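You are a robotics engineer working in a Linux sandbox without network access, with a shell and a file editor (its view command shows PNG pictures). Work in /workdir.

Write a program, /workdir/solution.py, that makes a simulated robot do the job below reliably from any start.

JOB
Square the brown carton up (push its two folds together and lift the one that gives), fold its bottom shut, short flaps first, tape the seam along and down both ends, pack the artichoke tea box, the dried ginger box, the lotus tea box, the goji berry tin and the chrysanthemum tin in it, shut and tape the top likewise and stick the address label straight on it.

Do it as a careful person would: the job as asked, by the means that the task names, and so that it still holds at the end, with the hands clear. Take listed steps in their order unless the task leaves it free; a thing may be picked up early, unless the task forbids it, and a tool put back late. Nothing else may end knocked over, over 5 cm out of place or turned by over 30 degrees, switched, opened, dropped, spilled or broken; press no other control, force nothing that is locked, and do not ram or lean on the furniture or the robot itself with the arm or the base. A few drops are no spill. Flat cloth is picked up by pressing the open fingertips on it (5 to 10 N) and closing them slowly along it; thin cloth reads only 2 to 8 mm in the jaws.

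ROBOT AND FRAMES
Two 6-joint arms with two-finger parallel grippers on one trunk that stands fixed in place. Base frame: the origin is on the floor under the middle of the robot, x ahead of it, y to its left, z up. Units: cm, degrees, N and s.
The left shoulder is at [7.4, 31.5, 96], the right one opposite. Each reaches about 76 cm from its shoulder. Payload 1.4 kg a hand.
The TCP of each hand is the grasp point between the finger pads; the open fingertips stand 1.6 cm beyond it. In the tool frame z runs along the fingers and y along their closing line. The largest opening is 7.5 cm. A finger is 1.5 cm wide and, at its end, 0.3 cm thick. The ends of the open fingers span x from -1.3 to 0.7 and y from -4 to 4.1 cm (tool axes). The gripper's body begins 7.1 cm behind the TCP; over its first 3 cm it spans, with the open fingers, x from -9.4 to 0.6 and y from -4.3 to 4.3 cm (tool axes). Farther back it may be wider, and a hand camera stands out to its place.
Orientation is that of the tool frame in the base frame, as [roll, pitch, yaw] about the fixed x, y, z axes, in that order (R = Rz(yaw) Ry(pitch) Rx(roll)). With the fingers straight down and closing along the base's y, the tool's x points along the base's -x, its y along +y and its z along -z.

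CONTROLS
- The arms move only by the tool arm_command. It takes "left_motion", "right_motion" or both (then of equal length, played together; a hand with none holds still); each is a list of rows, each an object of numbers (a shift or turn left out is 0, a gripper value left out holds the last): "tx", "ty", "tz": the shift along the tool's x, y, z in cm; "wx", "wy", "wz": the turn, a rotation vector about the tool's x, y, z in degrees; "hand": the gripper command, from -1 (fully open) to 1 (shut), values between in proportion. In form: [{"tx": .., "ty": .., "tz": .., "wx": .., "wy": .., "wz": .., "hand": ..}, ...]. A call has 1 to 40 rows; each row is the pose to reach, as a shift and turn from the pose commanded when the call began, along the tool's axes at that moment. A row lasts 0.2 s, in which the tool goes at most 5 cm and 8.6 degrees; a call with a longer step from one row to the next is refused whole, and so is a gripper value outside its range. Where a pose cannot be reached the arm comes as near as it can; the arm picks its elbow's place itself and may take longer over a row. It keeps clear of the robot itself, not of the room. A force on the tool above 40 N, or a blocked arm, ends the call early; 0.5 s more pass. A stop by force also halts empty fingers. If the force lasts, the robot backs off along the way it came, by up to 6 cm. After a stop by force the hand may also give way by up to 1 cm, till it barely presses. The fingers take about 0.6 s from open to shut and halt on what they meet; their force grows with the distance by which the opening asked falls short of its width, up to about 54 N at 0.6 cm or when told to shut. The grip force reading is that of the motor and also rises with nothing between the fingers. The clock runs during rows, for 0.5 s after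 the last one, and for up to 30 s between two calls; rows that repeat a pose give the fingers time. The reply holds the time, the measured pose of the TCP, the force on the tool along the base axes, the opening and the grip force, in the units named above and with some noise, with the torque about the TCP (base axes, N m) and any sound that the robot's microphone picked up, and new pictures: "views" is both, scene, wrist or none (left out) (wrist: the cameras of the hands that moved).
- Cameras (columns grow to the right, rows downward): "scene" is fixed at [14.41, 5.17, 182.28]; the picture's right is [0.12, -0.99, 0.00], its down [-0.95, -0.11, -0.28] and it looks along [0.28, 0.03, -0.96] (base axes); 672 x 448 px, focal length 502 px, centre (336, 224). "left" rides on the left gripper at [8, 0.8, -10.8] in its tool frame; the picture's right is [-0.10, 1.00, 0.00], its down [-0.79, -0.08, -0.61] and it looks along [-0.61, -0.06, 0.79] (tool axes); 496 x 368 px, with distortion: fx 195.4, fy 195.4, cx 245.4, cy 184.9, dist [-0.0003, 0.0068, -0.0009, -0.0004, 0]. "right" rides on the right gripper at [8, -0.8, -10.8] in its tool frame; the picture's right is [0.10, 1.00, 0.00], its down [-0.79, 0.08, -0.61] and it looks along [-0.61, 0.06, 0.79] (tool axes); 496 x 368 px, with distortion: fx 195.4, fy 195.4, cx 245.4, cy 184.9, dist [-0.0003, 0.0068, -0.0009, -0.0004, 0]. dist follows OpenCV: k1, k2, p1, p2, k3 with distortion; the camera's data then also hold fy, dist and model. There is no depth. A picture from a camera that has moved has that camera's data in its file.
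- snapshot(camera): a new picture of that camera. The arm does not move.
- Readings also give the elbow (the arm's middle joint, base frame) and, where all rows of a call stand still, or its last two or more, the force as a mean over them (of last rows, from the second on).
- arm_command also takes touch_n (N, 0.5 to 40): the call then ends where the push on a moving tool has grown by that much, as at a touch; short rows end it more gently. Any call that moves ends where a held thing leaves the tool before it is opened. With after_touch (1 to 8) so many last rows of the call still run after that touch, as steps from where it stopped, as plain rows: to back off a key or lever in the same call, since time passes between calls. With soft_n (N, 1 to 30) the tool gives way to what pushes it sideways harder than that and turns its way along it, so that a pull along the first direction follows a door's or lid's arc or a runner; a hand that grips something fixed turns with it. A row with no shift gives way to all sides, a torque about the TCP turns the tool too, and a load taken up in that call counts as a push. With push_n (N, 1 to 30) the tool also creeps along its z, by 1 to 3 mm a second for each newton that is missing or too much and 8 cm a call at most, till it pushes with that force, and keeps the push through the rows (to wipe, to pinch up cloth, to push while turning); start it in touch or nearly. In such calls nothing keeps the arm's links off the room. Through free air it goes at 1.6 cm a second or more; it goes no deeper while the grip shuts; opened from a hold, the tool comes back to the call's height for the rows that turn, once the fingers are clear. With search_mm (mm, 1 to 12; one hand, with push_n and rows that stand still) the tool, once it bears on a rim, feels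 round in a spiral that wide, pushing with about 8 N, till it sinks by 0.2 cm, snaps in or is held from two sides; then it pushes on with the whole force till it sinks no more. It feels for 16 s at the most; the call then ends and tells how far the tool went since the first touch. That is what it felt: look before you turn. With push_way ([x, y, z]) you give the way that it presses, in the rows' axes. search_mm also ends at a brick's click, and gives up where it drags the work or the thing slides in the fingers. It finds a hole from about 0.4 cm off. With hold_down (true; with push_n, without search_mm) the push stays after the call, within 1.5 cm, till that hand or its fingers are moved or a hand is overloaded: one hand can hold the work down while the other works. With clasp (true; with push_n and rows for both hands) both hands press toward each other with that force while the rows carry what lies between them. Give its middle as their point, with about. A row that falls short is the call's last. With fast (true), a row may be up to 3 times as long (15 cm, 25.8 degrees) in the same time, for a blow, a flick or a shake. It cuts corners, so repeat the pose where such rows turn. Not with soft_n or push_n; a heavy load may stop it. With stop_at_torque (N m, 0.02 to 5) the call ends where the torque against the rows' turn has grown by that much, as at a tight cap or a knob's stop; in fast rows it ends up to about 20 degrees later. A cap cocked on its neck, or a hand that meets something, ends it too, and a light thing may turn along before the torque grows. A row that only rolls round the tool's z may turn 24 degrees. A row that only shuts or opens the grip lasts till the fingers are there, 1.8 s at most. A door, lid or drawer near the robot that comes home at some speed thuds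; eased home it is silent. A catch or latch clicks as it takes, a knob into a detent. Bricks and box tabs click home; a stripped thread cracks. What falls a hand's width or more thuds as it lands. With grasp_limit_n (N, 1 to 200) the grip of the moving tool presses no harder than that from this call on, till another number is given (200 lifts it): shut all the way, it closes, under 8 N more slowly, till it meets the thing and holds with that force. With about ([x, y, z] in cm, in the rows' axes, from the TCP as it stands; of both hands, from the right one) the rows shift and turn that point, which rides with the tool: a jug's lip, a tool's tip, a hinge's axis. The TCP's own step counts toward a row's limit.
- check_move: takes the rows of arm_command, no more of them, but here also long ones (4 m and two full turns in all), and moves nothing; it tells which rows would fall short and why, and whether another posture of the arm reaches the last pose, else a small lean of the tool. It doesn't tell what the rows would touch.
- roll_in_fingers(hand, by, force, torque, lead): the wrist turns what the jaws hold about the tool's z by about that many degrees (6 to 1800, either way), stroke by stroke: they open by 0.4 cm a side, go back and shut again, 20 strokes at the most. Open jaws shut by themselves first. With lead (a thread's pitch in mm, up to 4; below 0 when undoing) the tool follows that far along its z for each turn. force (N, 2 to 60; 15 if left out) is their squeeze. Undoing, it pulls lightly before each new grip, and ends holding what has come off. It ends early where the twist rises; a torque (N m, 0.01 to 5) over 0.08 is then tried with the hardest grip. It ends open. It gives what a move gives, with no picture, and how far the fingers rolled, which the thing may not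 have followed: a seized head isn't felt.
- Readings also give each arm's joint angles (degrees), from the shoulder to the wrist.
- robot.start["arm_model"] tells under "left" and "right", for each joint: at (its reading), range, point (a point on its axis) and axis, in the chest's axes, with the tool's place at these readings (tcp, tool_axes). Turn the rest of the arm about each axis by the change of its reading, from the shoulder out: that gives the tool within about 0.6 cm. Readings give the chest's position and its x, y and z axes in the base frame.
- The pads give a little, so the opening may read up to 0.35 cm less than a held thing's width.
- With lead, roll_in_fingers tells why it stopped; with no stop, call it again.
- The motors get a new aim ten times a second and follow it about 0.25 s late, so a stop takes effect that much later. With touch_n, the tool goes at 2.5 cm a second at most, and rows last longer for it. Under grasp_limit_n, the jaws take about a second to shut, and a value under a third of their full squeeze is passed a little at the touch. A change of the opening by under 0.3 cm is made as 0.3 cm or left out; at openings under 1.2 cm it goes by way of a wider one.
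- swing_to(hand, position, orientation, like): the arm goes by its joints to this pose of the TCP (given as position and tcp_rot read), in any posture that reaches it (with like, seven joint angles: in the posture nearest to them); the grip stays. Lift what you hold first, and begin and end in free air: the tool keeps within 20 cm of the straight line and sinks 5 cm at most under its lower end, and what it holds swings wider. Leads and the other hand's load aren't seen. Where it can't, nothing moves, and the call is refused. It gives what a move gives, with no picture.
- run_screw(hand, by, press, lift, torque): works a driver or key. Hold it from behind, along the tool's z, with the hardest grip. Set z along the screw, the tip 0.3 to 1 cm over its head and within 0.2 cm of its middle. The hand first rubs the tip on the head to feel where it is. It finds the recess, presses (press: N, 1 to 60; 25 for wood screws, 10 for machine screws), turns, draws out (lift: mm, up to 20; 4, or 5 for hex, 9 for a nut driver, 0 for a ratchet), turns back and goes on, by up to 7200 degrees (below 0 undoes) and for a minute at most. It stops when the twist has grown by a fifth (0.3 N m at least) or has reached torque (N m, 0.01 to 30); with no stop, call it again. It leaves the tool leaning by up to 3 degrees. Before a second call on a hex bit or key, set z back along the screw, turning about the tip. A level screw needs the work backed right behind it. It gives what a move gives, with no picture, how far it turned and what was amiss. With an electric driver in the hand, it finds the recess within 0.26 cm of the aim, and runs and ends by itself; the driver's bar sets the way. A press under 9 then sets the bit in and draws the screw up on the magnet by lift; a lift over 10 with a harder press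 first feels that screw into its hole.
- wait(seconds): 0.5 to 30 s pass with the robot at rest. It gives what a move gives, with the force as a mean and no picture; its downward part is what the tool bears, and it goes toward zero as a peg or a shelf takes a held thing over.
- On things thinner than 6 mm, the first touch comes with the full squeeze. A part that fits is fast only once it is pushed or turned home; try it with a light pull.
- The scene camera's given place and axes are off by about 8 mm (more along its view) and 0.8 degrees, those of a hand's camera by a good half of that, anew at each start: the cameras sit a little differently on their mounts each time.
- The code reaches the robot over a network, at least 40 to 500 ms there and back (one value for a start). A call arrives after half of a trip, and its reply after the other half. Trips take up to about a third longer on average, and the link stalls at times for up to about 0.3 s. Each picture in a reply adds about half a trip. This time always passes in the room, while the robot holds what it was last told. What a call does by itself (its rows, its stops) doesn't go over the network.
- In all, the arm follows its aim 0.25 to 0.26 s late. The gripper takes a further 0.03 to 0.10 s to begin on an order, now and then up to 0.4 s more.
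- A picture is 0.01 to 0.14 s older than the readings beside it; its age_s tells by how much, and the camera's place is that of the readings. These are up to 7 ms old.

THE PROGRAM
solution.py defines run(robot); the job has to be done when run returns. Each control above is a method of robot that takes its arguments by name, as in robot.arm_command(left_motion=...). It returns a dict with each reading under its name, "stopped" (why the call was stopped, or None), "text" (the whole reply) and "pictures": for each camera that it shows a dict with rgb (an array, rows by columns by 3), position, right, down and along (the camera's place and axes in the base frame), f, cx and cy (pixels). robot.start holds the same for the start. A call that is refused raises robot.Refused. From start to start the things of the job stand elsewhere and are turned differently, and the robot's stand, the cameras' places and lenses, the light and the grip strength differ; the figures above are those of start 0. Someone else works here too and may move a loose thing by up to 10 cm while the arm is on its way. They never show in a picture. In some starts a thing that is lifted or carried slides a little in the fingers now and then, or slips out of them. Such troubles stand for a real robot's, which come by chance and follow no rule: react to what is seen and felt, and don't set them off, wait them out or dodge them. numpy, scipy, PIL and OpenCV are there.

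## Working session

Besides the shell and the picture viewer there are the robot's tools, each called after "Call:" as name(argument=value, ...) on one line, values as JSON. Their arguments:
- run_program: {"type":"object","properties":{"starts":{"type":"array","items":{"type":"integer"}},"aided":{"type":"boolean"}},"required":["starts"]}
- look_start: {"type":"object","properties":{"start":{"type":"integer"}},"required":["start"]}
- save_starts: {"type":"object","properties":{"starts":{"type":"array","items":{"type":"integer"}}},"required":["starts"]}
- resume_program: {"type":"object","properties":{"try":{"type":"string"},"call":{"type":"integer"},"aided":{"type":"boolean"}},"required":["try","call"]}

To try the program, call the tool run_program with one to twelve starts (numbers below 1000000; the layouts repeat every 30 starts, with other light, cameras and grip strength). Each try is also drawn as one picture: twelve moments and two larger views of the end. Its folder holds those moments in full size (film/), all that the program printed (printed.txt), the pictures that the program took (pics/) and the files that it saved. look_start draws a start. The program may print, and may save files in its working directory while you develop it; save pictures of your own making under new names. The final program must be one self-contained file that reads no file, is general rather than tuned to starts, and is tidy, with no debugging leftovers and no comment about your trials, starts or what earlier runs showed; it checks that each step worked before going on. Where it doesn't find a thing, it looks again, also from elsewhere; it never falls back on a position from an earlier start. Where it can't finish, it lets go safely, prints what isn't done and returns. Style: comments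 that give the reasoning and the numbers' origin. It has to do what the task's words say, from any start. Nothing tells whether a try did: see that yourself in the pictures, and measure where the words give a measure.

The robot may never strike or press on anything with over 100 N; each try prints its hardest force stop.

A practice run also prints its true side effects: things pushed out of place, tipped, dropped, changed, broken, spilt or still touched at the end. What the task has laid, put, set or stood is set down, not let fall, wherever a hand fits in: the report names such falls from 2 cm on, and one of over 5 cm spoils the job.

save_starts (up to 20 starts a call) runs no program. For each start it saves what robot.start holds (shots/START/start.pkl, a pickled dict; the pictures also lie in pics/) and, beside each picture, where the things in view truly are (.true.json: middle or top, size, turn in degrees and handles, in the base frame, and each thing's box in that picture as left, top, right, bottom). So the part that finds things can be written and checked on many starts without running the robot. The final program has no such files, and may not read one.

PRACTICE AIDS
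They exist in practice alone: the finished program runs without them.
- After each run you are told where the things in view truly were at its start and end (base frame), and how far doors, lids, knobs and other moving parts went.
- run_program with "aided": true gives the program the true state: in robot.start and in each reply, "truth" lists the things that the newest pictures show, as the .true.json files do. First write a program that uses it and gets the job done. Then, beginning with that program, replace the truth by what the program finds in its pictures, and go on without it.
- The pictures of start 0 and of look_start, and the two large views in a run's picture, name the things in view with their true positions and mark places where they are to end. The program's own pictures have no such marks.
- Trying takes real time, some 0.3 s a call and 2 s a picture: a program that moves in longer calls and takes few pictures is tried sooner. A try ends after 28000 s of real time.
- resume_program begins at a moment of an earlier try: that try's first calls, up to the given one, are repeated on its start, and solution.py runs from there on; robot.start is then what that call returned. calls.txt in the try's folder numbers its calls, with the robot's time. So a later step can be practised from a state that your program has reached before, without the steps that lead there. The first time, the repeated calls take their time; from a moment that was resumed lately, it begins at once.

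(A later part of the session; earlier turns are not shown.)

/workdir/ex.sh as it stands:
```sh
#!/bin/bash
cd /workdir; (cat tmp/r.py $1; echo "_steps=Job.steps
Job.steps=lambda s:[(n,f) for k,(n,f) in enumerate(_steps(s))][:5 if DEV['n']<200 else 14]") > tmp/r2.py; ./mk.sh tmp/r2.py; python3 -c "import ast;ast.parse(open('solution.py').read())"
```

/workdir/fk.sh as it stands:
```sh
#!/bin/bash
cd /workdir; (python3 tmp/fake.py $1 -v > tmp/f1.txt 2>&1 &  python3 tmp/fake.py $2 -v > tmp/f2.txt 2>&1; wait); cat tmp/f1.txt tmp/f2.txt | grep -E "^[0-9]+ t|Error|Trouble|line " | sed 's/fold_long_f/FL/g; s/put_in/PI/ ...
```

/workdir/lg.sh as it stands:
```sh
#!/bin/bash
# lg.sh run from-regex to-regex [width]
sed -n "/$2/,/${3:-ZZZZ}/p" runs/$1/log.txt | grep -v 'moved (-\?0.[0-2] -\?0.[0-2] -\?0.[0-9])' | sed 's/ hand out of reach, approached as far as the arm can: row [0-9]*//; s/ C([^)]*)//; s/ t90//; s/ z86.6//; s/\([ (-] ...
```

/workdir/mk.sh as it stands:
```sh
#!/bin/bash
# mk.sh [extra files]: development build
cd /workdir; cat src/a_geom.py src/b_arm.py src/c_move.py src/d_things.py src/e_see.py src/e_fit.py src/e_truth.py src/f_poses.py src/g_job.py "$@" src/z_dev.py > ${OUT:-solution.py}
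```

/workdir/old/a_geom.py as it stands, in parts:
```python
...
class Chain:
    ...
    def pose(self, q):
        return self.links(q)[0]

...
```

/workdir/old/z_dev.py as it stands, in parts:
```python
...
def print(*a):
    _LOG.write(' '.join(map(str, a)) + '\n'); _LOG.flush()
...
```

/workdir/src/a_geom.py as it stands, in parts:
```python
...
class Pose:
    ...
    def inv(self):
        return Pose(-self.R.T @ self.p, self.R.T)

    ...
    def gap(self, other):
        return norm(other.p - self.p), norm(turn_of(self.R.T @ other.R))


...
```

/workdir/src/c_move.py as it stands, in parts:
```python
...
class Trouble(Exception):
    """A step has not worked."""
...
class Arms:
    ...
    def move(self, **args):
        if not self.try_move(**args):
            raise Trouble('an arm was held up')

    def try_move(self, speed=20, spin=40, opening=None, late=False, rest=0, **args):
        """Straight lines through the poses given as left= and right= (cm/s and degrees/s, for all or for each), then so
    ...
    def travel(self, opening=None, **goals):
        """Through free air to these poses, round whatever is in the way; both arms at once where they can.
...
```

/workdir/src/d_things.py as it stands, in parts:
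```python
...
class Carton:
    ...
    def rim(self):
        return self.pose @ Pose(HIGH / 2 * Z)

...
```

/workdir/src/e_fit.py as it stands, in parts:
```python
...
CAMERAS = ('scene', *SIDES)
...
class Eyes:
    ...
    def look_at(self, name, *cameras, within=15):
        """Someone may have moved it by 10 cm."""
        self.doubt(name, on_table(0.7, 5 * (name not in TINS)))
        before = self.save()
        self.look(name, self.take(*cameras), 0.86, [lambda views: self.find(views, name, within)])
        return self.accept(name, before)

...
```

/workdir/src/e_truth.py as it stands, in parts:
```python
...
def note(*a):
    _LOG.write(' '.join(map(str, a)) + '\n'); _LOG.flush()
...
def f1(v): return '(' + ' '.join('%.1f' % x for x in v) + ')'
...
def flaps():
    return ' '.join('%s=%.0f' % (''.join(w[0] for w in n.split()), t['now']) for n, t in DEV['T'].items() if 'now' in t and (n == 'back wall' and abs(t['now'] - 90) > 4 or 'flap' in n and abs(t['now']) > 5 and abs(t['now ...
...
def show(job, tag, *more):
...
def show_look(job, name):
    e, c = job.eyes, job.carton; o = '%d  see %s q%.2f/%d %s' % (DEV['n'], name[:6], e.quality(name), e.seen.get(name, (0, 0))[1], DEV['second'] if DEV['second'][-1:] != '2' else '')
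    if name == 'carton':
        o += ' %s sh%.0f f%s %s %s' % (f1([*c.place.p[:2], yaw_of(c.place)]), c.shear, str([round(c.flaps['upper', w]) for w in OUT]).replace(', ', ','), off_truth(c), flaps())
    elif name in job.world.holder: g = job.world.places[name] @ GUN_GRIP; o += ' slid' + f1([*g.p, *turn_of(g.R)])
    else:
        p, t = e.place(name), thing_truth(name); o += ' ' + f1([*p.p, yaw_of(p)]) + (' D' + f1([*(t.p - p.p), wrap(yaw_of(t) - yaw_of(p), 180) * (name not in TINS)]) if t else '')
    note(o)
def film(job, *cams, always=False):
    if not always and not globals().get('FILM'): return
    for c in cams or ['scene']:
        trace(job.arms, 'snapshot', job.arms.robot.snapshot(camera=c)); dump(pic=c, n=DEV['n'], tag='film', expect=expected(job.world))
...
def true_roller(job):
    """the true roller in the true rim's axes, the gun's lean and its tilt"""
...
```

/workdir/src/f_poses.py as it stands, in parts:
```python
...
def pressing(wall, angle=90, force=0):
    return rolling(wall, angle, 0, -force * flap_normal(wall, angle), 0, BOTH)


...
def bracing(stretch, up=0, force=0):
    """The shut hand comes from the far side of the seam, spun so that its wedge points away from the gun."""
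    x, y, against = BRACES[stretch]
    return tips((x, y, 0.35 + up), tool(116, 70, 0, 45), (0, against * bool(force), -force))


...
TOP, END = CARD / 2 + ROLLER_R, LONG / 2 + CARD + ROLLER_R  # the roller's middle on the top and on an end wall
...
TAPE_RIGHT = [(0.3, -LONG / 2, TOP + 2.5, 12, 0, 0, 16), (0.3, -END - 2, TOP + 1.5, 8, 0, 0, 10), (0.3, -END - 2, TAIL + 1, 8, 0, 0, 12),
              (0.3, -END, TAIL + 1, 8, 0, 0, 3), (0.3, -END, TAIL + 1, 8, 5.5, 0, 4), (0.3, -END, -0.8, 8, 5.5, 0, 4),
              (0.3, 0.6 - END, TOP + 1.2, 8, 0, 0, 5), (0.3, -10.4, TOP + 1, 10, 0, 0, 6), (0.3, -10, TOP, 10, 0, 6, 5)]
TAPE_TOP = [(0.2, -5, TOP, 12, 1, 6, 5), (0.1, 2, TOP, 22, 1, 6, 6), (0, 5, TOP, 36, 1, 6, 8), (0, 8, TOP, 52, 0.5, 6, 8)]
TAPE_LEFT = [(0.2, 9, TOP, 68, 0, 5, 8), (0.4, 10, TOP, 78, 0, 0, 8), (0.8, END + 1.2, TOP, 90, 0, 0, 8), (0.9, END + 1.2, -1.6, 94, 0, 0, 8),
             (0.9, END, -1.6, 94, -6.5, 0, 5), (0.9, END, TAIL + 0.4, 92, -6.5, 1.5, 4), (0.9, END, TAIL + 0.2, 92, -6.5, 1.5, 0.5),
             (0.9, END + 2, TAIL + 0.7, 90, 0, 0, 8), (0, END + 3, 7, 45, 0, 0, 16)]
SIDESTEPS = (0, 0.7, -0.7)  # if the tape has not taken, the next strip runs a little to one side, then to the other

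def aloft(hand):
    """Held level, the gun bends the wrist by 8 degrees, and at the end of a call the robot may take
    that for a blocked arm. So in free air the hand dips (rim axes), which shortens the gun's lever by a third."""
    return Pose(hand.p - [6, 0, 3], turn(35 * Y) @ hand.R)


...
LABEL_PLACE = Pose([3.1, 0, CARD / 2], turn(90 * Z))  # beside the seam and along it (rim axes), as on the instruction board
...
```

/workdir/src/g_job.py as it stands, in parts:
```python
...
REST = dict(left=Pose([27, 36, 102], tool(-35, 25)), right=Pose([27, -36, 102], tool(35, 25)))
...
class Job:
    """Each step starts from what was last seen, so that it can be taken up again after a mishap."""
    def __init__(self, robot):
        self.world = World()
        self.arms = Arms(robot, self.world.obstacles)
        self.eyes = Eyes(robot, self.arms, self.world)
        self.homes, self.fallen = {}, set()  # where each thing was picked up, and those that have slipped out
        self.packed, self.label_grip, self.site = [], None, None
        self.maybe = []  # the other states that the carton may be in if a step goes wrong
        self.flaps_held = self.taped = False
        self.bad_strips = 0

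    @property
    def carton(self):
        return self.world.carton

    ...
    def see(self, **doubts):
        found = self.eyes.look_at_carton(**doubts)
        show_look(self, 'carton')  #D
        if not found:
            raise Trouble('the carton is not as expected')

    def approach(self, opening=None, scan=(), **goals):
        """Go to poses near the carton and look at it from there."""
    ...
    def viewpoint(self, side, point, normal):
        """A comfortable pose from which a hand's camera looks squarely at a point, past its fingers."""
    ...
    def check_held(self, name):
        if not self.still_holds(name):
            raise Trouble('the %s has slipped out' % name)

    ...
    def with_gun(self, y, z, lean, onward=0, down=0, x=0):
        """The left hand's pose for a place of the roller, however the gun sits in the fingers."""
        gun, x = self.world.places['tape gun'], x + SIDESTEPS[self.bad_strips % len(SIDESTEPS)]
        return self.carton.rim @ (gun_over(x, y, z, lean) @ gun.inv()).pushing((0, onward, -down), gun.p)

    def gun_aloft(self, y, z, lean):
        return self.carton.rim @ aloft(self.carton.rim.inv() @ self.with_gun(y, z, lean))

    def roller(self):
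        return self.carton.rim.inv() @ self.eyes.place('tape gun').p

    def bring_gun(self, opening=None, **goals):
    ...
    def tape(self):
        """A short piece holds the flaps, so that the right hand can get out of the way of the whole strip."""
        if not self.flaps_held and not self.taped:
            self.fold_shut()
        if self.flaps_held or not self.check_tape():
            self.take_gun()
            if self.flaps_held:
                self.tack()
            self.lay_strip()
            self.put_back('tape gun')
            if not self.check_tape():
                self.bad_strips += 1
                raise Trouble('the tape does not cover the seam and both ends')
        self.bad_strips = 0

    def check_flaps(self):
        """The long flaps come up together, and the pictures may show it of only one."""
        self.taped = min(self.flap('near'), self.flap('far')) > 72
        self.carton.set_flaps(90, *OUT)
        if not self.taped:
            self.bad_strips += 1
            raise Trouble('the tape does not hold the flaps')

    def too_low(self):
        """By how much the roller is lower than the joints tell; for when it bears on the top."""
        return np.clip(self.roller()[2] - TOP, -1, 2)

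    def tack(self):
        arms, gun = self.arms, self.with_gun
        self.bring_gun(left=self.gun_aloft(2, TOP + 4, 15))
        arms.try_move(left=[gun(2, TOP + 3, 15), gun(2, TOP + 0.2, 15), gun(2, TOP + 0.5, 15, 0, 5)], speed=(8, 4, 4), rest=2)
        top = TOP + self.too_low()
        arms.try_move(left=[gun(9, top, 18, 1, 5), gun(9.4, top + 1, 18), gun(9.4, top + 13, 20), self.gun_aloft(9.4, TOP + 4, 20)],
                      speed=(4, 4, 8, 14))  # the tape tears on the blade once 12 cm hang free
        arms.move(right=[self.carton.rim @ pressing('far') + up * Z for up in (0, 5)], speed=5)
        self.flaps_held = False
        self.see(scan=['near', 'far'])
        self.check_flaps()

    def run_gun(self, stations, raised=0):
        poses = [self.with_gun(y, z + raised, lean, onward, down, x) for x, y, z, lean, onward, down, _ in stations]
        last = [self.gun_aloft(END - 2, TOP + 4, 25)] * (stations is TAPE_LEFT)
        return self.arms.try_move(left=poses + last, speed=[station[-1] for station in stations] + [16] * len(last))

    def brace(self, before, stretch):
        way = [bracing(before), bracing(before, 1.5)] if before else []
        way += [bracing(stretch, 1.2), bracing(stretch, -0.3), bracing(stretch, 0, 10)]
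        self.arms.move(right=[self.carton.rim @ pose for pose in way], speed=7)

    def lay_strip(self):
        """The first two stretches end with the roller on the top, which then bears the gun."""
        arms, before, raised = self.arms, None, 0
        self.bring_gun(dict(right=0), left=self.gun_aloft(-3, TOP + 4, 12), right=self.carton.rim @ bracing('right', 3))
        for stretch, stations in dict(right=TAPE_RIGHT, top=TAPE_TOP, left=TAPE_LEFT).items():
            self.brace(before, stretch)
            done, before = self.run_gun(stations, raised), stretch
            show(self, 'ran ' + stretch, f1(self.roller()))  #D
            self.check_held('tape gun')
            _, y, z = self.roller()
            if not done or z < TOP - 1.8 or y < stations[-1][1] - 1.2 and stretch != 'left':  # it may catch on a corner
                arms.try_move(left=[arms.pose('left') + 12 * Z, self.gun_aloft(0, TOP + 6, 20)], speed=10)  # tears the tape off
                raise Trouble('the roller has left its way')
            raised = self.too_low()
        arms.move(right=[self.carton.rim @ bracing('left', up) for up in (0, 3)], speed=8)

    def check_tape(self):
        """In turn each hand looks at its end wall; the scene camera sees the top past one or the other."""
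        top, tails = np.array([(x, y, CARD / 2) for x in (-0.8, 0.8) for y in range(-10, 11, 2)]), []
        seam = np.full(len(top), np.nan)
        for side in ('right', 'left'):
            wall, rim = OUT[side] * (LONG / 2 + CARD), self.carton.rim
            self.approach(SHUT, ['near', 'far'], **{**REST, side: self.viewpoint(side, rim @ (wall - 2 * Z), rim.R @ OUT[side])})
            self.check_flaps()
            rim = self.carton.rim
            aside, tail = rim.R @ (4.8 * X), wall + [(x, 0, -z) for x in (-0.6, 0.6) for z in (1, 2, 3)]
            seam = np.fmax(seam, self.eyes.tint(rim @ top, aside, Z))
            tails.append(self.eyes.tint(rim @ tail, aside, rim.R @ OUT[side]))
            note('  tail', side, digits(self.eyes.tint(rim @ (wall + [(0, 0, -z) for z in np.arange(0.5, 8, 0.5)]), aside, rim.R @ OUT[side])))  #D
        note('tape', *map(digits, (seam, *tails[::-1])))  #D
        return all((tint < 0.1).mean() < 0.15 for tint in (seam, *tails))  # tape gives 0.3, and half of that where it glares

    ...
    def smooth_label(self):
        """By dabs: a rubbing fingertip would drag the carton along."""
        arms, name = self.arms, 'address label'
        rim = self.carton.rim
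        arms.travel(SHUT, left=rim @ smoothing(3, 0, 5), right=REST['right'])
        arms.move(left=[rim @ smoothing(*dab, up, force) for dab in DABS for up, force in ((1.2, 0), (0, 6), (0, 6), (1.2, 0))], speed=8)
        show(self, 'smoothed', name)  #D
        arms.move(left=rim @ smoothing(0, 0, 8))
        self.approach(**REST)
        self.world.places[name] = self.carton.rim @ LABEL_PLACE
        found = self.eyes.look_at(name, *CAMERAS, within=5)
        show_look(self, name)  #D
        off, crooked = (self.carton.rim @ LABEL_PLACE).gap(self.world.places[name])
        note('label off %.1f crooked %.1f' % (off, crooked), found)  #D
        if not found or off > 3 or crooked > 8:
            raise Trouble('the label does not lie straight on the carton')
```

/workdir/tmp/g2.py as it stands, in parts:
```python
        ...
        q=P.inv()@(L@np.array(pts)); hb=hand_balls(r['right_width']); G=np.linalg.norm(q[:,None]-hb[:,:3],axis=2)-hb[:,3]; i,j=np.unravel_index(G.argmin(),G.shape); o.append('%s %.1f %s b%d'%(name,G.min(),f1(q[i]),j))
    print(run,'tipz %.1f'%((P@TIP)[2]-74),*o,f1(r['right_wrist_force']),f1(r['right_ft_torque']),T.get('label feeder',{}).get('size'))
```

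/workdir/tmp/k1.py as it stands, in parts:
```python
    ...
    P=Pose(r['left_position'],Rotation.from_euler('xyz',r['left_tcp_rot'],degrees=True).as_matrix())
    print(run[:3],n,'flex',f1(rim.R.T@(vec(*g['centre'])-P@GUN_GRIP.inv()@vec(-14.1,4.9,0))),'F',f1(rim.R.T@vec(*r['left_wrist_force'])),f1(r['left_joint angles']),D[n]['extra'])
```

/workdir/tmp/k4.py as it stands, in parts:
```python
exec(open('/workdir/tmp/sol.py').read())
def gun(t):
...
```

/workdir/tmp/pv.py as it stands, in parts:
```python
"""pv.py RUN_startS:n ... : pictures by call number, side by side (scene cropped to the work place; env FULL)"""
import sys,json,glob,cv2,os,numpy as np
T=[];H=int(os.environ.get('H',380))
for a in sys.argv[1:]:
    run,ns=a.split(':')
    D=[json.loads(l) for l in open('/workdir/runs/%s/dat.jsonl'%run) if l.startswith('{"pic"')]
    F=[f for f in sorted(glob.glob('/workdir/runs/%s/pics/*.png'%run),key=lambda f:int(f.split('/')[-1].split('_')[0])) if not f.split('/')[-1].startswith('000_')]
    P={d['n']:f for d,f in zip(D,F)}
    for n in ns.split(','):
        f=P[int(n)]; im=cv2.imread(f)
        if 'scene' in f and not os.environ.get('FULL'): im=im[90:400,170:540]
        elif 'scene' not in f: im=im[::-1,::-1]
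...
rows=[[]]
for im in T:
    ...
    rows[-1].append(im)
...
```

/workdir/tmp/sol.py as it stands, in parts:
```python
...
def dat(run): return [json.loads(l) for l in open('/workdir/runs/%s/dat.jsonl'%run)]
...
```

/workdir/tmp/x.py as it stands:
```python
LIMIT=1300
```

```bash
cd /workdir && python3 - <<'E'
p='src/f_poses.py'; s=open(p).read()
s=s.replace('''SIDESTEPS =''','''# Where the flaps gape under the first piece of tape, their ends stand up to 2.3 cm high and the gun catches on them.
TAPE_RIGHT_HIGH = TAPE_RIGHT[:6] + [(0.3, -END - 0.3, TOP + 3.3, 8, 0, 0, 5), (0.3, -9.6, TOP + 3.3, 10, 0, 0, 6), (0.3, -9.6, TOP, 10, 0, 6, 5)]
SIDESTEPS =''')
open(p,'w').write(s)
p='src/g_job.py'; s=open(p).read()
old=s[s.index("    def tack(self):"):s.index("    def check_tape(self):")]
new='''    def tack(self):
        arms, gun = self.arms, functools.partial(self.with_gun, x=0.5)  # the push bends the arm toward the robot
        if 'right' in arms.adrift:
            raise Trouble('the right hand has let the flaps go')
        self.bring_gun(left=self.gun_aloft(2, 15))
        arms.try_move(left=[gun(2, TOP + 3, 15), gun(2, TOP + 0.2, 15), gun(2, TOP + 0.5, 15, 0, 5)], speed=(8, 4, 4), rest=2)
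        top = TOP + self.too_low()
        arms.try_move(left=[gun(9, top, 18, 1, 5), gun(9.4, top + 1, 18), gun(9.4, top + 13, 20), self.gun_aloft(6, 25)],
                      speed=(4, 4, 8, 14))  # the tape tears on the blade once 12 cm hang free
        arms.move(right=[self.carton.rim @ pressing('far') + up * Z for up in (0, 5)], speed=5)
        self.flaps_held = False
        self.see(scan=['near', 'far'])
        self.check_flaps()

    def run_gun(self, stations, raised=0):
        poses = [self.with_gun(y, z + raised, lean, onward, down, x) for x, y, z, lean, onward, down, _ in stations]
        last = [self.gun_aloft(6, 25)] * (stations is TAPE_LEFT)
        return self.arms.try_move(left=poses + last, speed=[station[-1] for station in stations] + [16] * len(last))

    def brace(self, before, stretch):
        way = [bracing(before), bracing(before, 1.5)] if before else []
        way += [bracing(stretch, 1.2), bracing(stretch, -0.3), bracing(stretch, 0, 10)]
        self.arms.move(right=[self.carton.rim @ pose for pose in way], speed=7)

    def lay_strip(self):
        """The first two stretches end with the roller on the top, which then bears the gun."""
        arms, before, raised = self.arms, None, 0
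        self.bring_gun(dict(right=0), left=self.gun_aloft(-3, 12), right=self.carton.rim @ bracing('right', 3))
        for stretch, stations in dict(right=TAPE_RIGHT_HIGH if self.snagged else TAPE_RIGHT, top=TAPE_TOP, left=TAPE_LEFT).items():
            self.brace(before, stretch)
            done, before = self.run_gun(stations, raised), stretch
            show(self, 'ran ' + stretch, f1(self.roller()))  #D
            self.check_held('tape gun')
            _, y, z = self.roller()
            if not done or z < TOP - 1.8 or y < stations[-1][1] - 1.2 and stretch != 'left':
                self.snagged |= stretch == 'right'
                arms.try_move(left=[arms.pose('left') + 12 * Z, self.gun_aloft(0, 20, 6)], speed=10)  # tears the tape off
                raise Trouble('the roller has left its way')
            raised = self.too_low()
        arms.move(right=[self.carton.rim @ bracing('left', up) for up in (0, 3)], speed=8)

'''
s=s.replace(old,new)
s=s.replace('''    def gun_aloft(self, y, z, lean):
        return self.carton.rim @ aloft(self.carton.rim.inv() @ self.with_gun(y, z, lean))''','''    def gun_aloft(self, y, lean, up=4):
        return self.carton.rim @ aloft(self.carton.rim.inv() @ self.with_gun(y, TOP + up, lean))''')
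s=s.replace('''        self.bad_strips = 0

    @property''','''        self.bad_strips, self.snagged = 0, False

    @property''')
s=s.replace('''both ends')
        self.bad_strips = 0
''','''both ends')
        self.bad_strips, self.snagged = 0, False
''')
open(p,'w').write(s)
E
head -12 src/a_geom.py; grep -n "gun_aloft" src/*.py tmp/fake.py | wc -l; cat src/e_see.py
```

```text
import collections
import contextlib
import copy
import functools
import itertools
import math
import re

import cv2
import numpy as np
from scipy.spatial import ConvexHull
from scipy.spatial.transform import Rotation
6


# ---------------------------------------------------------------- pictures

# Colours are points (log red/green, log green/blue) after white balance. Glare and print draw a colour toward grey
# and shade deepens it, so each is a sector of that plane: its direction, half its width, and its least strength.
WOOD = vec(0.30, 0.37)
COLOURS = dict(green=(131, 26, 0.15), pink=(-15, 12, 0.2), red=(16, 11, 0.45), yellow=(82, 6, 0.85), orange=(63, 6.5, 0.85))


def soft(v):
    """A smooth step from 0 to 1 about v = 0."""
    return 0.5 + 0.5 * np.tanh(v)


class View:
    """One picture with, for each material, how much each pixel looks like it."""

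    def __init__(self, name, picture, cast=(0, 0)):
        self.read = Pose(picture['position'], nearest_rotation(np.column_stack([picture[k] for k in ('right', 'down', 'along')])))
        self.f, self.centre = picture['f'], vec(picture['cx'], picture['cy'])
        self.dist = picture.get('dist', np.zeros(5))
        self.rgb = cv2.GaussianBlur(picture['rgb'].astype(np.float32), (0, 0), 0.7) + 6
        log = np.log(cv2.GaussianBlur(self.rgb, (0, 0), 0.8))
        self.light = log.mean(2) - np.percentile(log.mean(2), 97)
        self.chroma = log[..., :2] - log[..., 1:]
        self.name, self.cast, self.maps = name, cast, {}
        self.hidden = np.zeros((math.ceil(log.shape[0] / 6), math.ceil(log.shape[1] / 6)), bool)  # by the arms, in cells of 6 pixels

    def project(self, camera, points):
        """Pixels of points; those behind the camera or far outside the picture go to (-99, -99)."""
        local = camera.inv() @ points
        ahead = local[..., 2:] > 0.55 * np.linalg.norm(local[..., :2], axis=-1, keepdims=True) + 0.5
        flat = local[..., :2] / np.where(ahead, local[..., 2:], 1e3)
        r2 = (flat ** 2).sum(-1, keepdims=True)
        k1, k2, p1, p2, k3 = self.dist
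        flat = flat * (1 + r2 * (k1 + r2 * (k2 + r2 * k3)) + 2 * flat @ [[p2], [p1]]) + r2 * vec(p2, p1)
        return np.where(ahead, flat * self.f + self.centre, -99)

    def inside(self, pixels, margin=3):
        return ((pixels > margin) & (pixels < vec(*self.light.shape[::-1]) - 1 - margin)).all(-1)

    def hide(self, camera, balls, parts):
        rows, columns = np.indices(self.hidden.shape) * 6 + 2.5
        flat = (np.c_[columns.ravel(), rows.ravel()] - self.centre) / self.f
        points = camera @ np.c_[flat * (1 - self.dist[1] * (flat ** 2).sum(1, keepdims=True) ** 2), np.ones(len(flat))]
        hidden = behind_balls(balls, camera.p, points) | np.isfinite(entries(parts, camera.p, points).min(1))
        self.hidden = cv2.dilate(hidden.reshape(self.hidden.shape).astype(np.uint8), np.ones((3, 3))) > 0

    def free(self, pixels):
        cells = np.clip(pixels // 6, 0, np.array(self.hidden.shape[::-1]) - 1).astype(int)
        return ~self.hidden[cells[..., 1], cells[..., 0]]

    def colour_cast(self):
        """From the table, which is most of the brown in front of the robot, and the least yellow of it."""
        pixels = self.project(self.read, np.array([[(x, y, TABLE) for x in range(32, 80)] for y in range(-40, 40)]))
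        chroma = sample(self.chroma, pixels)[self.inside(pixels) & (sample(self.light, pixels) > -2)]
        chroma = chroma[np.linalg.norm(chroma - WOOD, axis=1) < 0.2]
        yellowness = chroma[:, 1] - chroma[:, 0]
        return np.median(chroma[yellowness <= np.percentile(yellowness, 70)], 0) - WOOD

    def map(self, material):
        if material not in self.maps:
            chroma, lit = self.chroma - self.cast, soft((self.light + 2.5) / 0.25)
            if material in ('card', 'wood'):
                yellower = cv2.GaussianBlur(chroma[..., 1] - chroma[..., 0], (0, 0), 1) - (WOOD[1] - WOOD[0])
                like = soft((0.13 - abs(yellower - 0.04)) / 0.03) * soft((chroma.sum(2) - 0.38) / 0.06) * lit
                if material == 'card':  # it is yellower than the table by 0.07, but less so in the light that the table throws back
                    like = np.maximum(like * (0.45 + 0.55 * soft((yellower - 0.03) / 0.025)), self.map('orange'))  # or it is taped
            elif material == 'white':
                like = soft((0.19 - np.linalg.norm(chroma, axis=2)) / 0.05) * soft((self.light + 0.55) / 0.2)
            elif material in ('dark', 'finger'):
                like = np.maximum(soft((0.42 - np.linalg.norm(chroma, axis=2)) / 0.12) * soft((-0.9 - self.light) / 0.3), 1 - lit)
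            else:
                hue, half, least = COLOURS[material]
                strength, off = np.linalg.norm(chroma, axis=2), abs(wrap(np.degrees(np.arctan2(chroma[..., 1], chroma[..., 0])) - hue))
                like = soft((0.05 + strength * np.radians(half - off)) / 0.04) * soft((strength - least + 0.5 * np.minimum(self.light + 1.3, 0)) / 0.08)
            self.maps[material] = like.astype(np.float32)
        return self.maps[material]


def sample(image, pixels):
    """The picture's values at a table of pixels."""
    if not pixels.size:
        return np.zeros(pixels.shape[:2] + image.shape[2:])
    return cv2.remap(image, pixels.astype(np.float32), None, cv2.INTER_LINEAR, borderMode=cv2.BORDER_REPLICATE)


class Solid:
    """A convex body in its own axes: the planes of its faces, and its edges with the faces that meet in them."""

    def __init__(self, corners):
        hull = ConvexHull(corners)
        self.planes = np.unique(hull.equations.round(4) + 0.0, axis=0)
        pairs = [(i, k, j) for i, around in enumerate(hull.neighbors) for k, j in enumerate(around)
                 if i < j and hull.equations[i, :3] @ hull.equations[j, :3] < 0.9999]
        self.ends = hull.points[[np.delete(hull.simplices[i], k) for i, k, _ in pairs]]
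        self.faces = hull.equations[[[i, j] for i, _, j in pairs]]


@functools.lru_cache(None)
def cuboid(*size):
    return Solid(np.array(list(itertools.product(*[(-s / 2, s / 2) for s in size]))))


def prism(outline, low, high):
    return Solid(np.array([(x, y, z) for x, y in outline for z in (low, high)]))


def cylinder(radius, low, high):
    return prism([(1.006 * radius * cos(a), 1.006 * radius * sin(a)) for a in range(0, 360, 15)], low, high)


# A solid at a pose. One without a material only hides what lies behind it.
Part = collections.namedtuple('Part', 'solid pose material owner', defaults=[None])


def entries(parts, eye, points):
    """Where the rays from the eye through the points enter each part, as a share of the way (inf: never)."""
    normals = np.vstack([part.solid.planes[:, :3] @ part.pose.R.T for part in parts])
    heights = np.concatenate([part.solid.planes @ np.r_[part.pose.inv() @ eye, 1] for part in parts])
    first = np.cumsum([0] + [len(part.solid.planes) for part in parts[:-1]])
    rates = (points - eye) @ normals.T + 1e-12
    shares = -heights / rates
    enter = np.maximum.reduceat(np.where(rates < 0, shares, -np.inf), first, 1)
    leave = np.minimum.reduceat(np.where(rates > 0, shares, np.inf), first, 1)
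    return np.where((enter < leave) & (enter > 0), enter, np.inf)


def behind_balls(balls, eye, points):
    rays, centres = points - eye, balls[:, :3] - eye
    along = rays / np.linalg.norm(rays, axis=1, keepdims=True) @ centres.T
    return (((centres ** 2).sum(1) - along ** 2 < balls[:, 3] ** 2) & (along > 0)).any(1)


class Outline:
    """Points on the parts' visible contours in one view, about every 6 pixels."""

    def __init__(self, view, camera, parts, everywhere=False):
        eye, rows = camera.p, []
        for k, part in enumerate(parts):
            facing = part.solid.faces @ np.r_[part.pose.inv() @ eye, 1] > 0
            contour = (facing[:, 0] != facing[:, 1]) & bool(part.material)
            ends = part.pose @ part.solid.ends[contour]
            rows.append(np.c_[ends.reshape(-1, 6), part.solid.faces[contour, :, :3].sum(1) @ part.pose.R.T, np.full(len(ends), k)])
        rows = np.vstack(rows)
        counts = np.ceil(np.linalg.norm(rows[:, 3:6] - rows[:, :3], axis=1) / 0.35).astype(int)
        shares = np.concatenate([(np.arange(n) + 0.5) / n for n in counts])[:, None]
        rows = np.repeat(rows, counts, 0)
        points = rows[:, :3] + shares * (rows[:, 3:6] - rows[:, :3])
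        pixels = view.project(camera, points)
        steps = np.linalg.norm(view.project(camera, points + (rows[:, 3:6] - rows[:, :3]) / np.repeat(counts, counts)[:, None]) - pixels, axis=1)
        keep = view.inside(pixels) & (np.diff(np.cumsum(np.minimum(steps, 6)) // 6, prepend=0) > 0)
        rows, points, pixels = rows[keep], points[keep], pixels[keep]
        outward = np.cross(rows[:, 3:6] - rows[:, :3], points - eye)
        outward *= (np.sign((outward * rows[:, 6:9]).sum(1)) / np.linalg.norm(outward, axis=1))[:, None]
        normals = (outward @ camera.R)[:, :2]
        scale = view.f / (camera.inv() @ points)[:, 2] / np.linalg.norm(normals, axis=1)  # pixels per cm
        own = rows[:, 9].astype(int)
        behind = entries(parts, eye, points + outward * (2.5 / scale)[:, None])
        keep = (behind.min(1) > 1 - 0.6 / np.linalg.norm(points - eye, axis=1)) & (entries(parts, eye, points + 0.02 * outward).min(1) > 0.995)
        materials = np.array([str(part.material) for part in parts])
        inner = np.isfinite(behind.min(1)) & (materials[behind.argmin(1)] == materials[own])  # the same material lies behind
        keep &= np.where(materials[own] == 'finger', ~inner, view.free(pixels) | everywhere)
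        self.part, self.points, self.pixels, self.outward, self.scale = own[keep], points[keep], pixels[keep], outward[keep], scale[keep]
        self.normals = (normals / np.linalg.norm(normals, axis=1, keepdims=True))[keep]
        self.material, self.inner = materials[self.part], inner[keep]

    def match(self, view, reach):
        """The four best edges in the picture across each point: their offsets in pixels, and strengths from 0 to 1."""
        steps = np.arange(-reach - 4, reach + 5)
        lines = self.pixels[:, None] + steps[:, None] * self.normals[:, None]
        aside = 1.5 * self.normals[:, None, ::-1] * [1, -1]
        colour = sum(sample(view.rgb, lines + k * aside) for k in (-1, 0, 1))
        change = (colour[:, 5:-3] - colour[:, 3:-5]) / (colour[:, 5:-3] + colour[:, 3:-5] + 60)
        contrast = np.sqrt(change.mean(2) ** 2 + 12 * change.var(2))
        slope = np.linalg.norm(colour[:, 5:-3] - colour[:, 3:-5], axis=2) * np.sqrt(contrast / (abs(change.mean(2)) + 0.3 * contrast + 1e-6))
        like = np.zeros(lines.shape[:2])
        for material in set(self.material):
            like[self.material == material] = sample(view.map(material), lines[self.material == material])
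        within, beyond = (like[:, :-8] + like[:, 1:-7] + like[:, 2:-6]) / 3, (like[:, 6:-2] + like[:, 7:-1] + like[:, 8:]) / 3
        strength = contrast ** 2 / (contrast ** 2 + 0.04 ** 2) * np.where(self.inner[:, None], 0.6 * np.maximum(within, beyond), within * (1 - 0.8 * beyond))
        before, here, after = slope[:, :-2], slope[:, 1:-1], slope[:, 2:]
        free = view.inside(lines[:, 5:-5], 1) & (view.free(lines[:, 5:-5]) | (self.material == 'finger')[:, None])
        strength = strength[:, 1:-1] * ((here >= before) & (here > after) & free)
        offsets = steps[5:-5] + 0.5 * (before - after) / np.minimum(before + after - 2 * here, -1e-6)
        best = np.argsort(-strength, 1)[:, :4]
        return np.clip(np.take_along_axis(offsets, best, 1), -reach, reach), np.take_along_axis(strength, best, 1)
```

```bash
cd /workdir && python3 - <<'E'
p='src/g_job.py'; s=open(p).read()
old=s[s.index("        self.approach(**REST)\n        self.world.places[name] = self.carton.rim @ LABEL_PLACE"):]
new='''        for left in (REST['left'], self.viewpoint('left', rim @ LABEL_PLACE.p, Z)):  # a resting arm may hide it from the scene camera
            self.approach(left=left, right=REST['right'])
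            self.world.places[name] = self.carton.rim @ LABEL_PLACE
            found = self.eyes.look_at(name, *CAMERAS, within=5)
            show_look(self, name)  #D
            if found:
                break
        arms.travel(**REST)
        off, crooked = (self.carton.rim @ LABEL_PLACE).gap(self.world.places[name])
        note('label off %.1f crooked %.1f' % (off, crooked), found)  #D
        if not found or off > 3 or crooked > 8:
            raise Trouble('the label does not lie straight on the carton')
'''
s=s.replace(old,new)
open(p,'w').write(s)
E
./mk.sh tmp/x.py; ./fk.sh 7:8 19:20 200; cat tmp/res.py; python3 tmp/res.py 055_start123:13 055_start143:15; cat > tmp/e6.py <<'E'
_with_gun = Job.with_gun
def with_gun(self, y, z, lean, onward=0, down=0, x=0):
    return _with_gun(self, y, z, lean, onward, down, 0 if x == 0.5 else x)
Job.with_gun = with_gun
_lay = Job.lay_strip
def lay_strip(self):
    try: _lay(self)
    finally: note('flaps', flaps())
Job.lay_strip = lay_strip
_show = show
def show(job, tag, *more):
    _show(job, tag, *more)
    if tag.startswith('ran right'): note('   ', true_roller(job)); film(job, 'scene', 'right', 'left', always=True)
ATTEMPTS = 3
E
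./ex.sh tmp/e6.py; grep -n "^== 13" runs/055_start123/log.txt
```

```text
7 t730 E 0.2 0.7 0.8 1.0 1.4 0.8 1.0 G 4.2, 4.9 0.7 2.0 1.0 2.2 1.6 4.2, 4.9 2.6 approachT:r.24x84x5=0.2 PF:l.11x11x6=-0.1 PF:r.24x84x5=0.2 PF:r.11x8x0=-0.4 PF:r.12x12x8=-0.7 overbend:l.11x11x6=-0.1 o
19 t731 E 2.7 3.0 0.8 1.0 1.8 0.8 1.0 G 4.7, 6.2 0.8 1.7 1.0 2.0 1.7 4.7, 6.2 2.9 run_gun:arms=0.9 brace:arms=0.9 reach_for:l.11x11x6=0.3 reach_for:l.8x5x4=0.4 approachT:l.j4=3.8 PI:l.5x5x4=-0.3 stick
"""res.py RUN:STEP ... -> tmp/r.py with the states; prints the calls to resume from"""
import sys,json
R=[]
for a in sys.argv[1:]:
    run,step=a.split(':'); f='/workdir/runs/%s/state.jsonl'%run
    import os
    d=[d for d in map(json.loads,open(f if os.path.exists(f) else '/workdir/runs/%s/dat.jsonl'%run)) if d.get('step')==int(step)][-1]
    R.append(dict(d,run=run)); print(run,d['name'],'call',d['state']['n'])
open('/workdir/tmp/r.py','w').write('\nRESUME = json.loads(%r)\n'%json.dumps(R))
055_start123 taping the top call 391
055_start143 smoothing the label call 512
184:== 13 taping the top: call 391, clock 678, cpu 105.2
```

Call:
resume_program(try="055_start123", call=391, aided=true)

```text
start 123: the program ran to its end; ended at 972 s after 149 calls; force stops 0; side effects: none; picture: runs/056_start123/film.png
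truly, at the start (base frame, cm): brown carton middle [41.8, 1.0, 74.2], turned -90.0 degrees; artichoke tea box middle [60.0, 31.5, 76.8], turned -90.0 degrees; brown carton inside top [37.3, 1.0, 81.8], turned -90.0 degrees; dried ginger box middle [52.6, 31.5, 76.8], turned -90.0 degrees; lotus tea box middle [45.2, 31.5, 76.8], turned -90.0 degrees; goji berry tin middle [57.8, 20.7, 76.8], turned -90.0 degrees; chrysanthemum tin middle [47.8, 20.7, 76.8], turned -90.0 degrees; address label middle [52.7, -31.5, 81.5], turned -90.0 degrees; red tape gun middle [34.3, 29.0, 76.9], turned -90.0 degrees; brown carton left bottom flap middle [33.3, 4.5, 74.8], turned to 0.0 degrees (shut 90.0, open 0.0); herb order board middle [52.8, 26.5, 74.4], turned -90.0 degrees; brown carton right bottom flap middle [33.3, -17.5, 74.4], turned to -0.0 degrees (shut 90.0, open 0.0); brown carton left wall middle [41.8, 4.5, 74.8], turned to 2.0 degrees (shut 90.0, open 0.0); label feeder middle [55.3, -31.5, 77.7], turned -90.0 degrees; brown carton front bottom flap middle [32.9, 1.0, 74.2], turned to 0.0 degrees (shut 90.0, open 0.0); brown carton right wall middle [41.8, -17.5, 74.4], turned to 2.0 degrees (shut 90.0, open 0.0)
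truly, at the end (base frame, cm): brown carton middle [46.7, -1.8, 79.2], turned -122.0 degrees; address label middle [52.7, -31.5, 81.5], turned -90.0 degrees; red tape gun middle [34.5, 29.2, 76.9], turned -89.0 degrees; brown carton left top flap middle [44.1, 8.8, 83.9], turned to 90.0 degrees (shut 90.0, open 0.0); brown carton back top flap middle [37.2, 4.8, 84.8], turned to 81.8 degrees (shut 90.0, open 0.0); label feeder middle [55.3, -31.5, 77.7], turned -90.0 degrees; brown carton right wall middle [34.4, -7.0, 79.2], turned to 92.3 degrees (shut 90.0, open 0.0); brown carton back wall middle [34.0, 6.8, 79.2], turned to 87.7 degrees (shut 90.0, open 0.0); brown carton right top flap middle [36.6, -3.8, 83.9], turned to 90.0 degrees (shut 90.0, open 0.0); brown carton left wall middle [46.3, 12.0, 79.2], turned to 92.3 degrees (shut 90.0, open 0.0); herb order board middle [52.8, 26.5, 74.4], turned -90.0 degrees; brown carton left bottom flap middle [44.1, 8.8, 74.5], turned to 89.7 degrees (shut 90.0, open 0.0); brown carton back bottom flap middle [37.3, 4.8, 74.2], turned to 90.0 degrees (shut 90.0, open 0.0); brown carton front top flap middle [43.5, 0.2, 84.3], turned to 90.3 degrees (shut 90.0, open 0.0)
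truly, parts that move: brown carton left bottom flap turns from 90 (shut) to 0 (open) degrees: 0 at the start, 0 to 127.7 on the way, 89.7 at the end; brown carton right bottom flap turns from 90 (shut) to 0 (open) degrees: -0 at the start, -0 to 129.3 on the way, 89.7 at the end; brown carton left wall turns from 90 (shut) to 0 (open) degrees: 2 at the start, 2 to 135 on the way, 92.3 at the end; brown carton front bottom flap turns from 90 (shut) to 0 (open) degrees: 0 at the start, -0.2 to 90.3 on the way, 90 at the end; brown carton right wall turns from 90 (shut) to 0 (open) degrees: 2 at the start, 2 to 135 on the way, 92.3 at the end; brown carton back bottom flap turns from 90 (shut) to 0 (open) degrees: 0 at the start, -20 to 90.3 on the way, 90 at the end; brown carton back wall turns from 90 (shut) to 0 (open) degrees: 178 at the start, 45 to 178 on the way, 87.7 at the end; brown carton back top flap turns from 90 (shut) to 0 (open) degrees: 0 at the start, -0.8 to 90.3 on the way, 81.8 at the end
```

```bash
cd /workdir; ./lg.sh 056_start123 "== 13" | grep -v "see tape\|round\|grasp" | cut -c1-170 | head -64; FULL=1 H=420 python3 tmp/pv.py 056_start123:418,419,420
```

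```text
== 13 taping the top: call 392, clock 680, cpu .0
405  see carton q0.85/250  (39.6 2.6 -29.3) sh90 f[90,90,90,90] D(.5 .6 -.7) 
   >> 407  heard: rip, snap
411  see carton q0.75/201 1/4 (39.7 2.8 -29.2) sh90 f[90,90,90,90] D(.4 .5 -.8) btf=78 ftf=78
415  see carton q0.66/192  (39.6 2.9 -29.4) sh90 f[90,90,90,90] D(.5 .3 -.6) btf=78 ftf=78
   >> 417  heard: rip, rip
418 ran right |l(-.7 -1.3 -1.3) |r(.3 .1 .1) D(.5 .3 -.6) btf=78 (-1.3 -11.5 .3)
    bel(-1.3 -11.5 .3) 11 true(-.8 -12.0 .5) 11 t88
   >> 422  heard: snap
flaps btf=78
TROUBLE the roller has left its way
436  see carton q0.70/276  (40.0 2.6 -32.5) sh89 f[90,90,90,90] D(.4 -.1 .5) btf=78
440  see carton q0.74/297 0/4 (40.0 2.5 -32.3) sh89 f[90,90,90,90] D(.4 -.1 .3) btf=78
  tail right 988888888888888
444  see carton q0.73/396 2/4 (39.8 2.4 -31.9) sh88 f[79,90,90,90] D(.4 .2 -.1) btf=78
  tail left 000000005888887
tape 3000000037722121111880 000000 998888
457  see carton q0.63/199  (39.8 2.4 -31.8) sh88 f[90,90,90,90] D(.5 .1 -.2) btf=78
   >> 459  heard: rip, rip
460 ran right |l(-.1 .1 .9) |r(.3 .1 -.1) D(.5 .1 -.2) btf=80 (.5 -9.5 2.3)
    bel(.5 -9.5 2.3) 10 true(.2 -9.1 2.6) 10 t91
   >> 465  heard: snap
465 ran top |l(.1 .4 .1) |r(.1 .1 -.1) D(.5 .1 -.2) btf=82 (.6 9.1 1.8)
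   >> 467  heard: rip, rip, snap
468 ran left |l(.3 .0 .1) |r(.2 .2 0) D(.5 .1 -.2) btf=82 (-15.7 6.2 6.0)
flaps btf=82
480  see carton q0.75/295 1/4 (40.0 2.6 -32.1) sh88 f[90,90,90,90] D(.4 -.1 .1) btf=82
  tail right 988888887888888
484  see carton q0.73/335 1/4 (39.9 2.6 -32.1) sh88 f[90,90,90,90] D(.5 -.1 .1) btf=82
  tail left 788877777777778
tape 4000000047521121111881 888888 888888
TROUBLE the tape does not cover the seam and both ends
490  see carton q0.72/277  (39.9 2.6 -32.3) sh88 f[90,90,90,90] D(.5 -.1 .3) btf=82
494  see carton q0.79/325 1/4 (39.9 2.5 -32.3) sh88 f[90,90,90,90] D(.4 .0 .3) btf=82
  tail right 878877788888888
498  see carton q0.76/407 2/4 (39.8 2.4 -31.9) sh87 f[81,90,90,90] D(.5 .1 -.1) btf=82
  tail left 988787777777889
tape 4000000047611111111882 877887 887877
511  see carton q0.70/192  (39.8 2.5 -32.0) sh87 f[90,90,90,90] D(.5 .1 .0) btf=82
   >> 513  heard: rip, rip
514 ran right |l(-.2 .1 .7) |r(.4 0 -.1) D(.5 .1 .0) btf=82 (.9 -9.4 2.1)
    bel(.9 -9.4 2.1) 9 true(.6 -9.0 2.5) 9
   >> 519  heard: snap
519 ran top |l(-.2 .1 .0) |r(-.1 .0 -.1) D(.5 .1 .0) btf=82 (.7 8.6 1.7)
   >> 521  heard: rip, rip, snap
522 ran left |l(.2 .0 .0) |r(.1 .1 0) D(.5 .1 .0) btf=82 (-15.1 6.2 5.9)
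flaps btf=82
534  see carton q0.80/334 1/4 (39.8 2.5 -32.4) sh87 f[90,90,90,90] D(.4 .0 .4) btf=82
  tail right 999899987777788
538  see carton q0.76/352 1/4 (39.8 2.4 -32.4) sh87 f[90,90,90,90] D(.4 .1 .4) btf=82
  tail left 999888888777877
tape 3000000047611121112881 988888 989988
TROUBLE the tape does not cover the seam and both ends
GAVE UP the tape does not cover the seam and both ends clock 965Traceback (most recent call last):
  File "/workdir/tmp/pv.py", line 10, in <module>
    f=P[int(n)]; im=cv2.imread(f)
      ~^^^^^^^^
KeyError: 418
```

View /workdir/tmp/a.png

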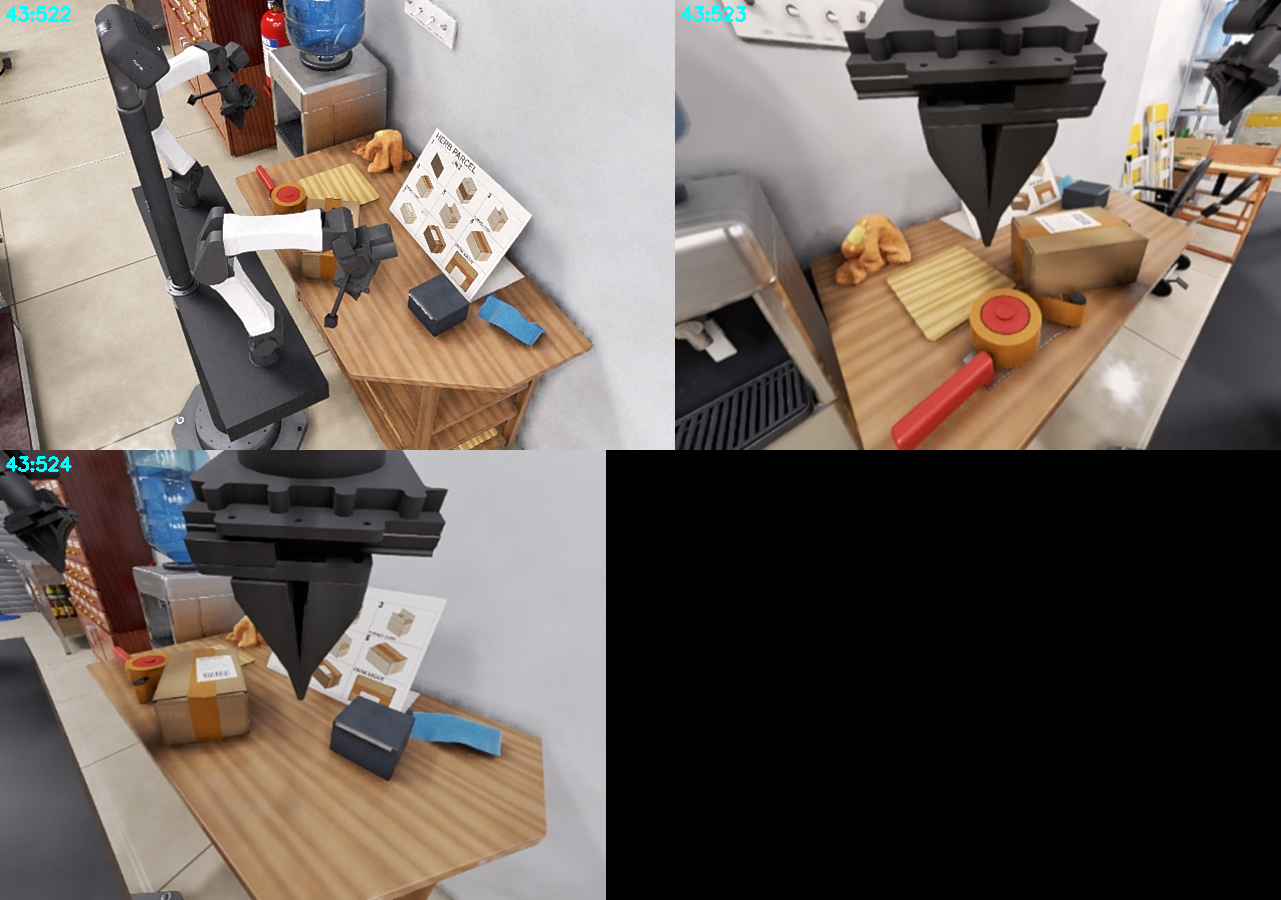

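```bash
cd /workdir && cat tmp/pv.py; python3 - <<'E'
exec(open('/workdir/tmp/sol.py').read())
last=None
for d in dat('056_start123'):
    if 'r' not in d: continue
    T={t['name'].replace('brown carton ',''):t for t in d['r'].get('truth',[])}
    v=tuple(T[k]['now'] if k in T else None for k in ('back top flap','front top flap','left top flap','right top flap'))
    if v[0] and v[:2]!=last: print(d['n'],d['control'],v,d['r'].get('right_wrist_force'),d['r'].get('left_wrist_force')); last=v[:2]
E
FULL=1 H=420 python3 tmp/pv.py 056_start123:419,420,421,480,484,462
```

```text
"""pv.py RUN_startS:n ... : pictures by call number, side by side (scene cropped to the work place; env FULL)"""
import sys,json,glob,cv2,os,numpy as np
T=[];H=int(os.environ.get('H',380))
for a in sys.argv[1:]:
    run,ns=a.split(':')
    D=[json.loads(l) for l in open('/workdir/runs/%s/dat.jsonl'%run) if l.startswith('{"pic"')]
    F=[f for f in sorted(glob.glob('/workdir/runs/%s/pics/*.png'%run),key=lambda f:int(f.split('/')[-1].split('_')[0])) if not f.split('/')[-1].startswith('000_')]
    P={d['n']:f for d,f in zip(D,F)}
    for n in ns.split(','):
        f=P[int(n)]; im=cv2.imread(f)
        if 'scene' in f and not os.environ.get('FULL'): im=im[90:400,170:540]
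        elif 'scene' not in f: im=im[::-1,::-1]
        im=cv2.resize(im,(int(im.shape[1]*H/im.shape[0]),H),interpolation=cv2.INTER_CUBIC); cv2.putText(im,run[-2:]+':'+n,(5,20),0,.6,(255,255,0),2); T.append(im)
rows=[[]]
for im in T:
    if sum(i.shape[1] for i in rows[-1])+im.shape[1]>1560: rows.append([])
    rows[-1].append(im)
W=max(sum(i.shape[1] for i in r) for r in rows)
cv2.imwrite('/workdir/tmp/a.png',np.vstack([np.pad(np.hstack(r),((0,0),(0,W-sum(i.shape[1] for i in r)),(0,0))) for r in rows]))
392 wait (90.3, 89.7, 90.0, None) [0.0, 0.8, 11.1] [0.2, -0.4, -0.5]
393 arm_command (90.3, 89.8, None, None) [-0.4, 0.4, 11.8] [0.6, -0.3, 0.4]
406 arm_command (90.3, 90.2, 90.0, 90.0) [0.9, -0.3, 10.4] [-0.2, -0.1, -0.8]
407 arm_command (90.3, 90.1, 90.0, 90.0) [0.2, -0.6, 11.5] [3.5, -0.2, -2.3]
408 arm_command (78.5, 78.4, 89.4, 89.4) [-0.4, -1.0, -2.8] [-0.9, 0.2, -4.6]
416 arm_command (78.4, 90.0, 89.7, 89.7) [0.9, 3.1, 8.7] [0.4, -0.2, -4.3]
417 arm_command (78.5, 90.0, 89.7, 89.7) [1.2, 1.6, 10.6] [1.0, -2.8, -3.2]
418 arm_command (78.5, 90.2, 89.9, 89.9) [2.2, 1.8, 9.3] [-1.6, -2.7, -0.5]
460 arm_command (80.4, 90.2, 89.9, 89.9) [1.7, 0.5, 9.2] [-2.1, 0.9, 5.6]
464 arm_command (80.5, 90.2, 89.9, 89.9) [1.0, -1.0, 10.7] [-0.5, 1.8, 4.5]
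465 arm_command (81.6, 90.2, 89.9, 89.9) [1.0, -0.1, 9.9] [-1.9, -2.1, 0.0]
466 arm_command (81.6, 90.3, 89.9, 89.9) [-0.2, -2.3, 9.5] [-1.2, -0.8, 0.3]
514 arm_command (81.8, 90.3, 90.0, 90.0) [2.5, -0.1, 9.0] [-1.0, 1.8, 6.8]
```

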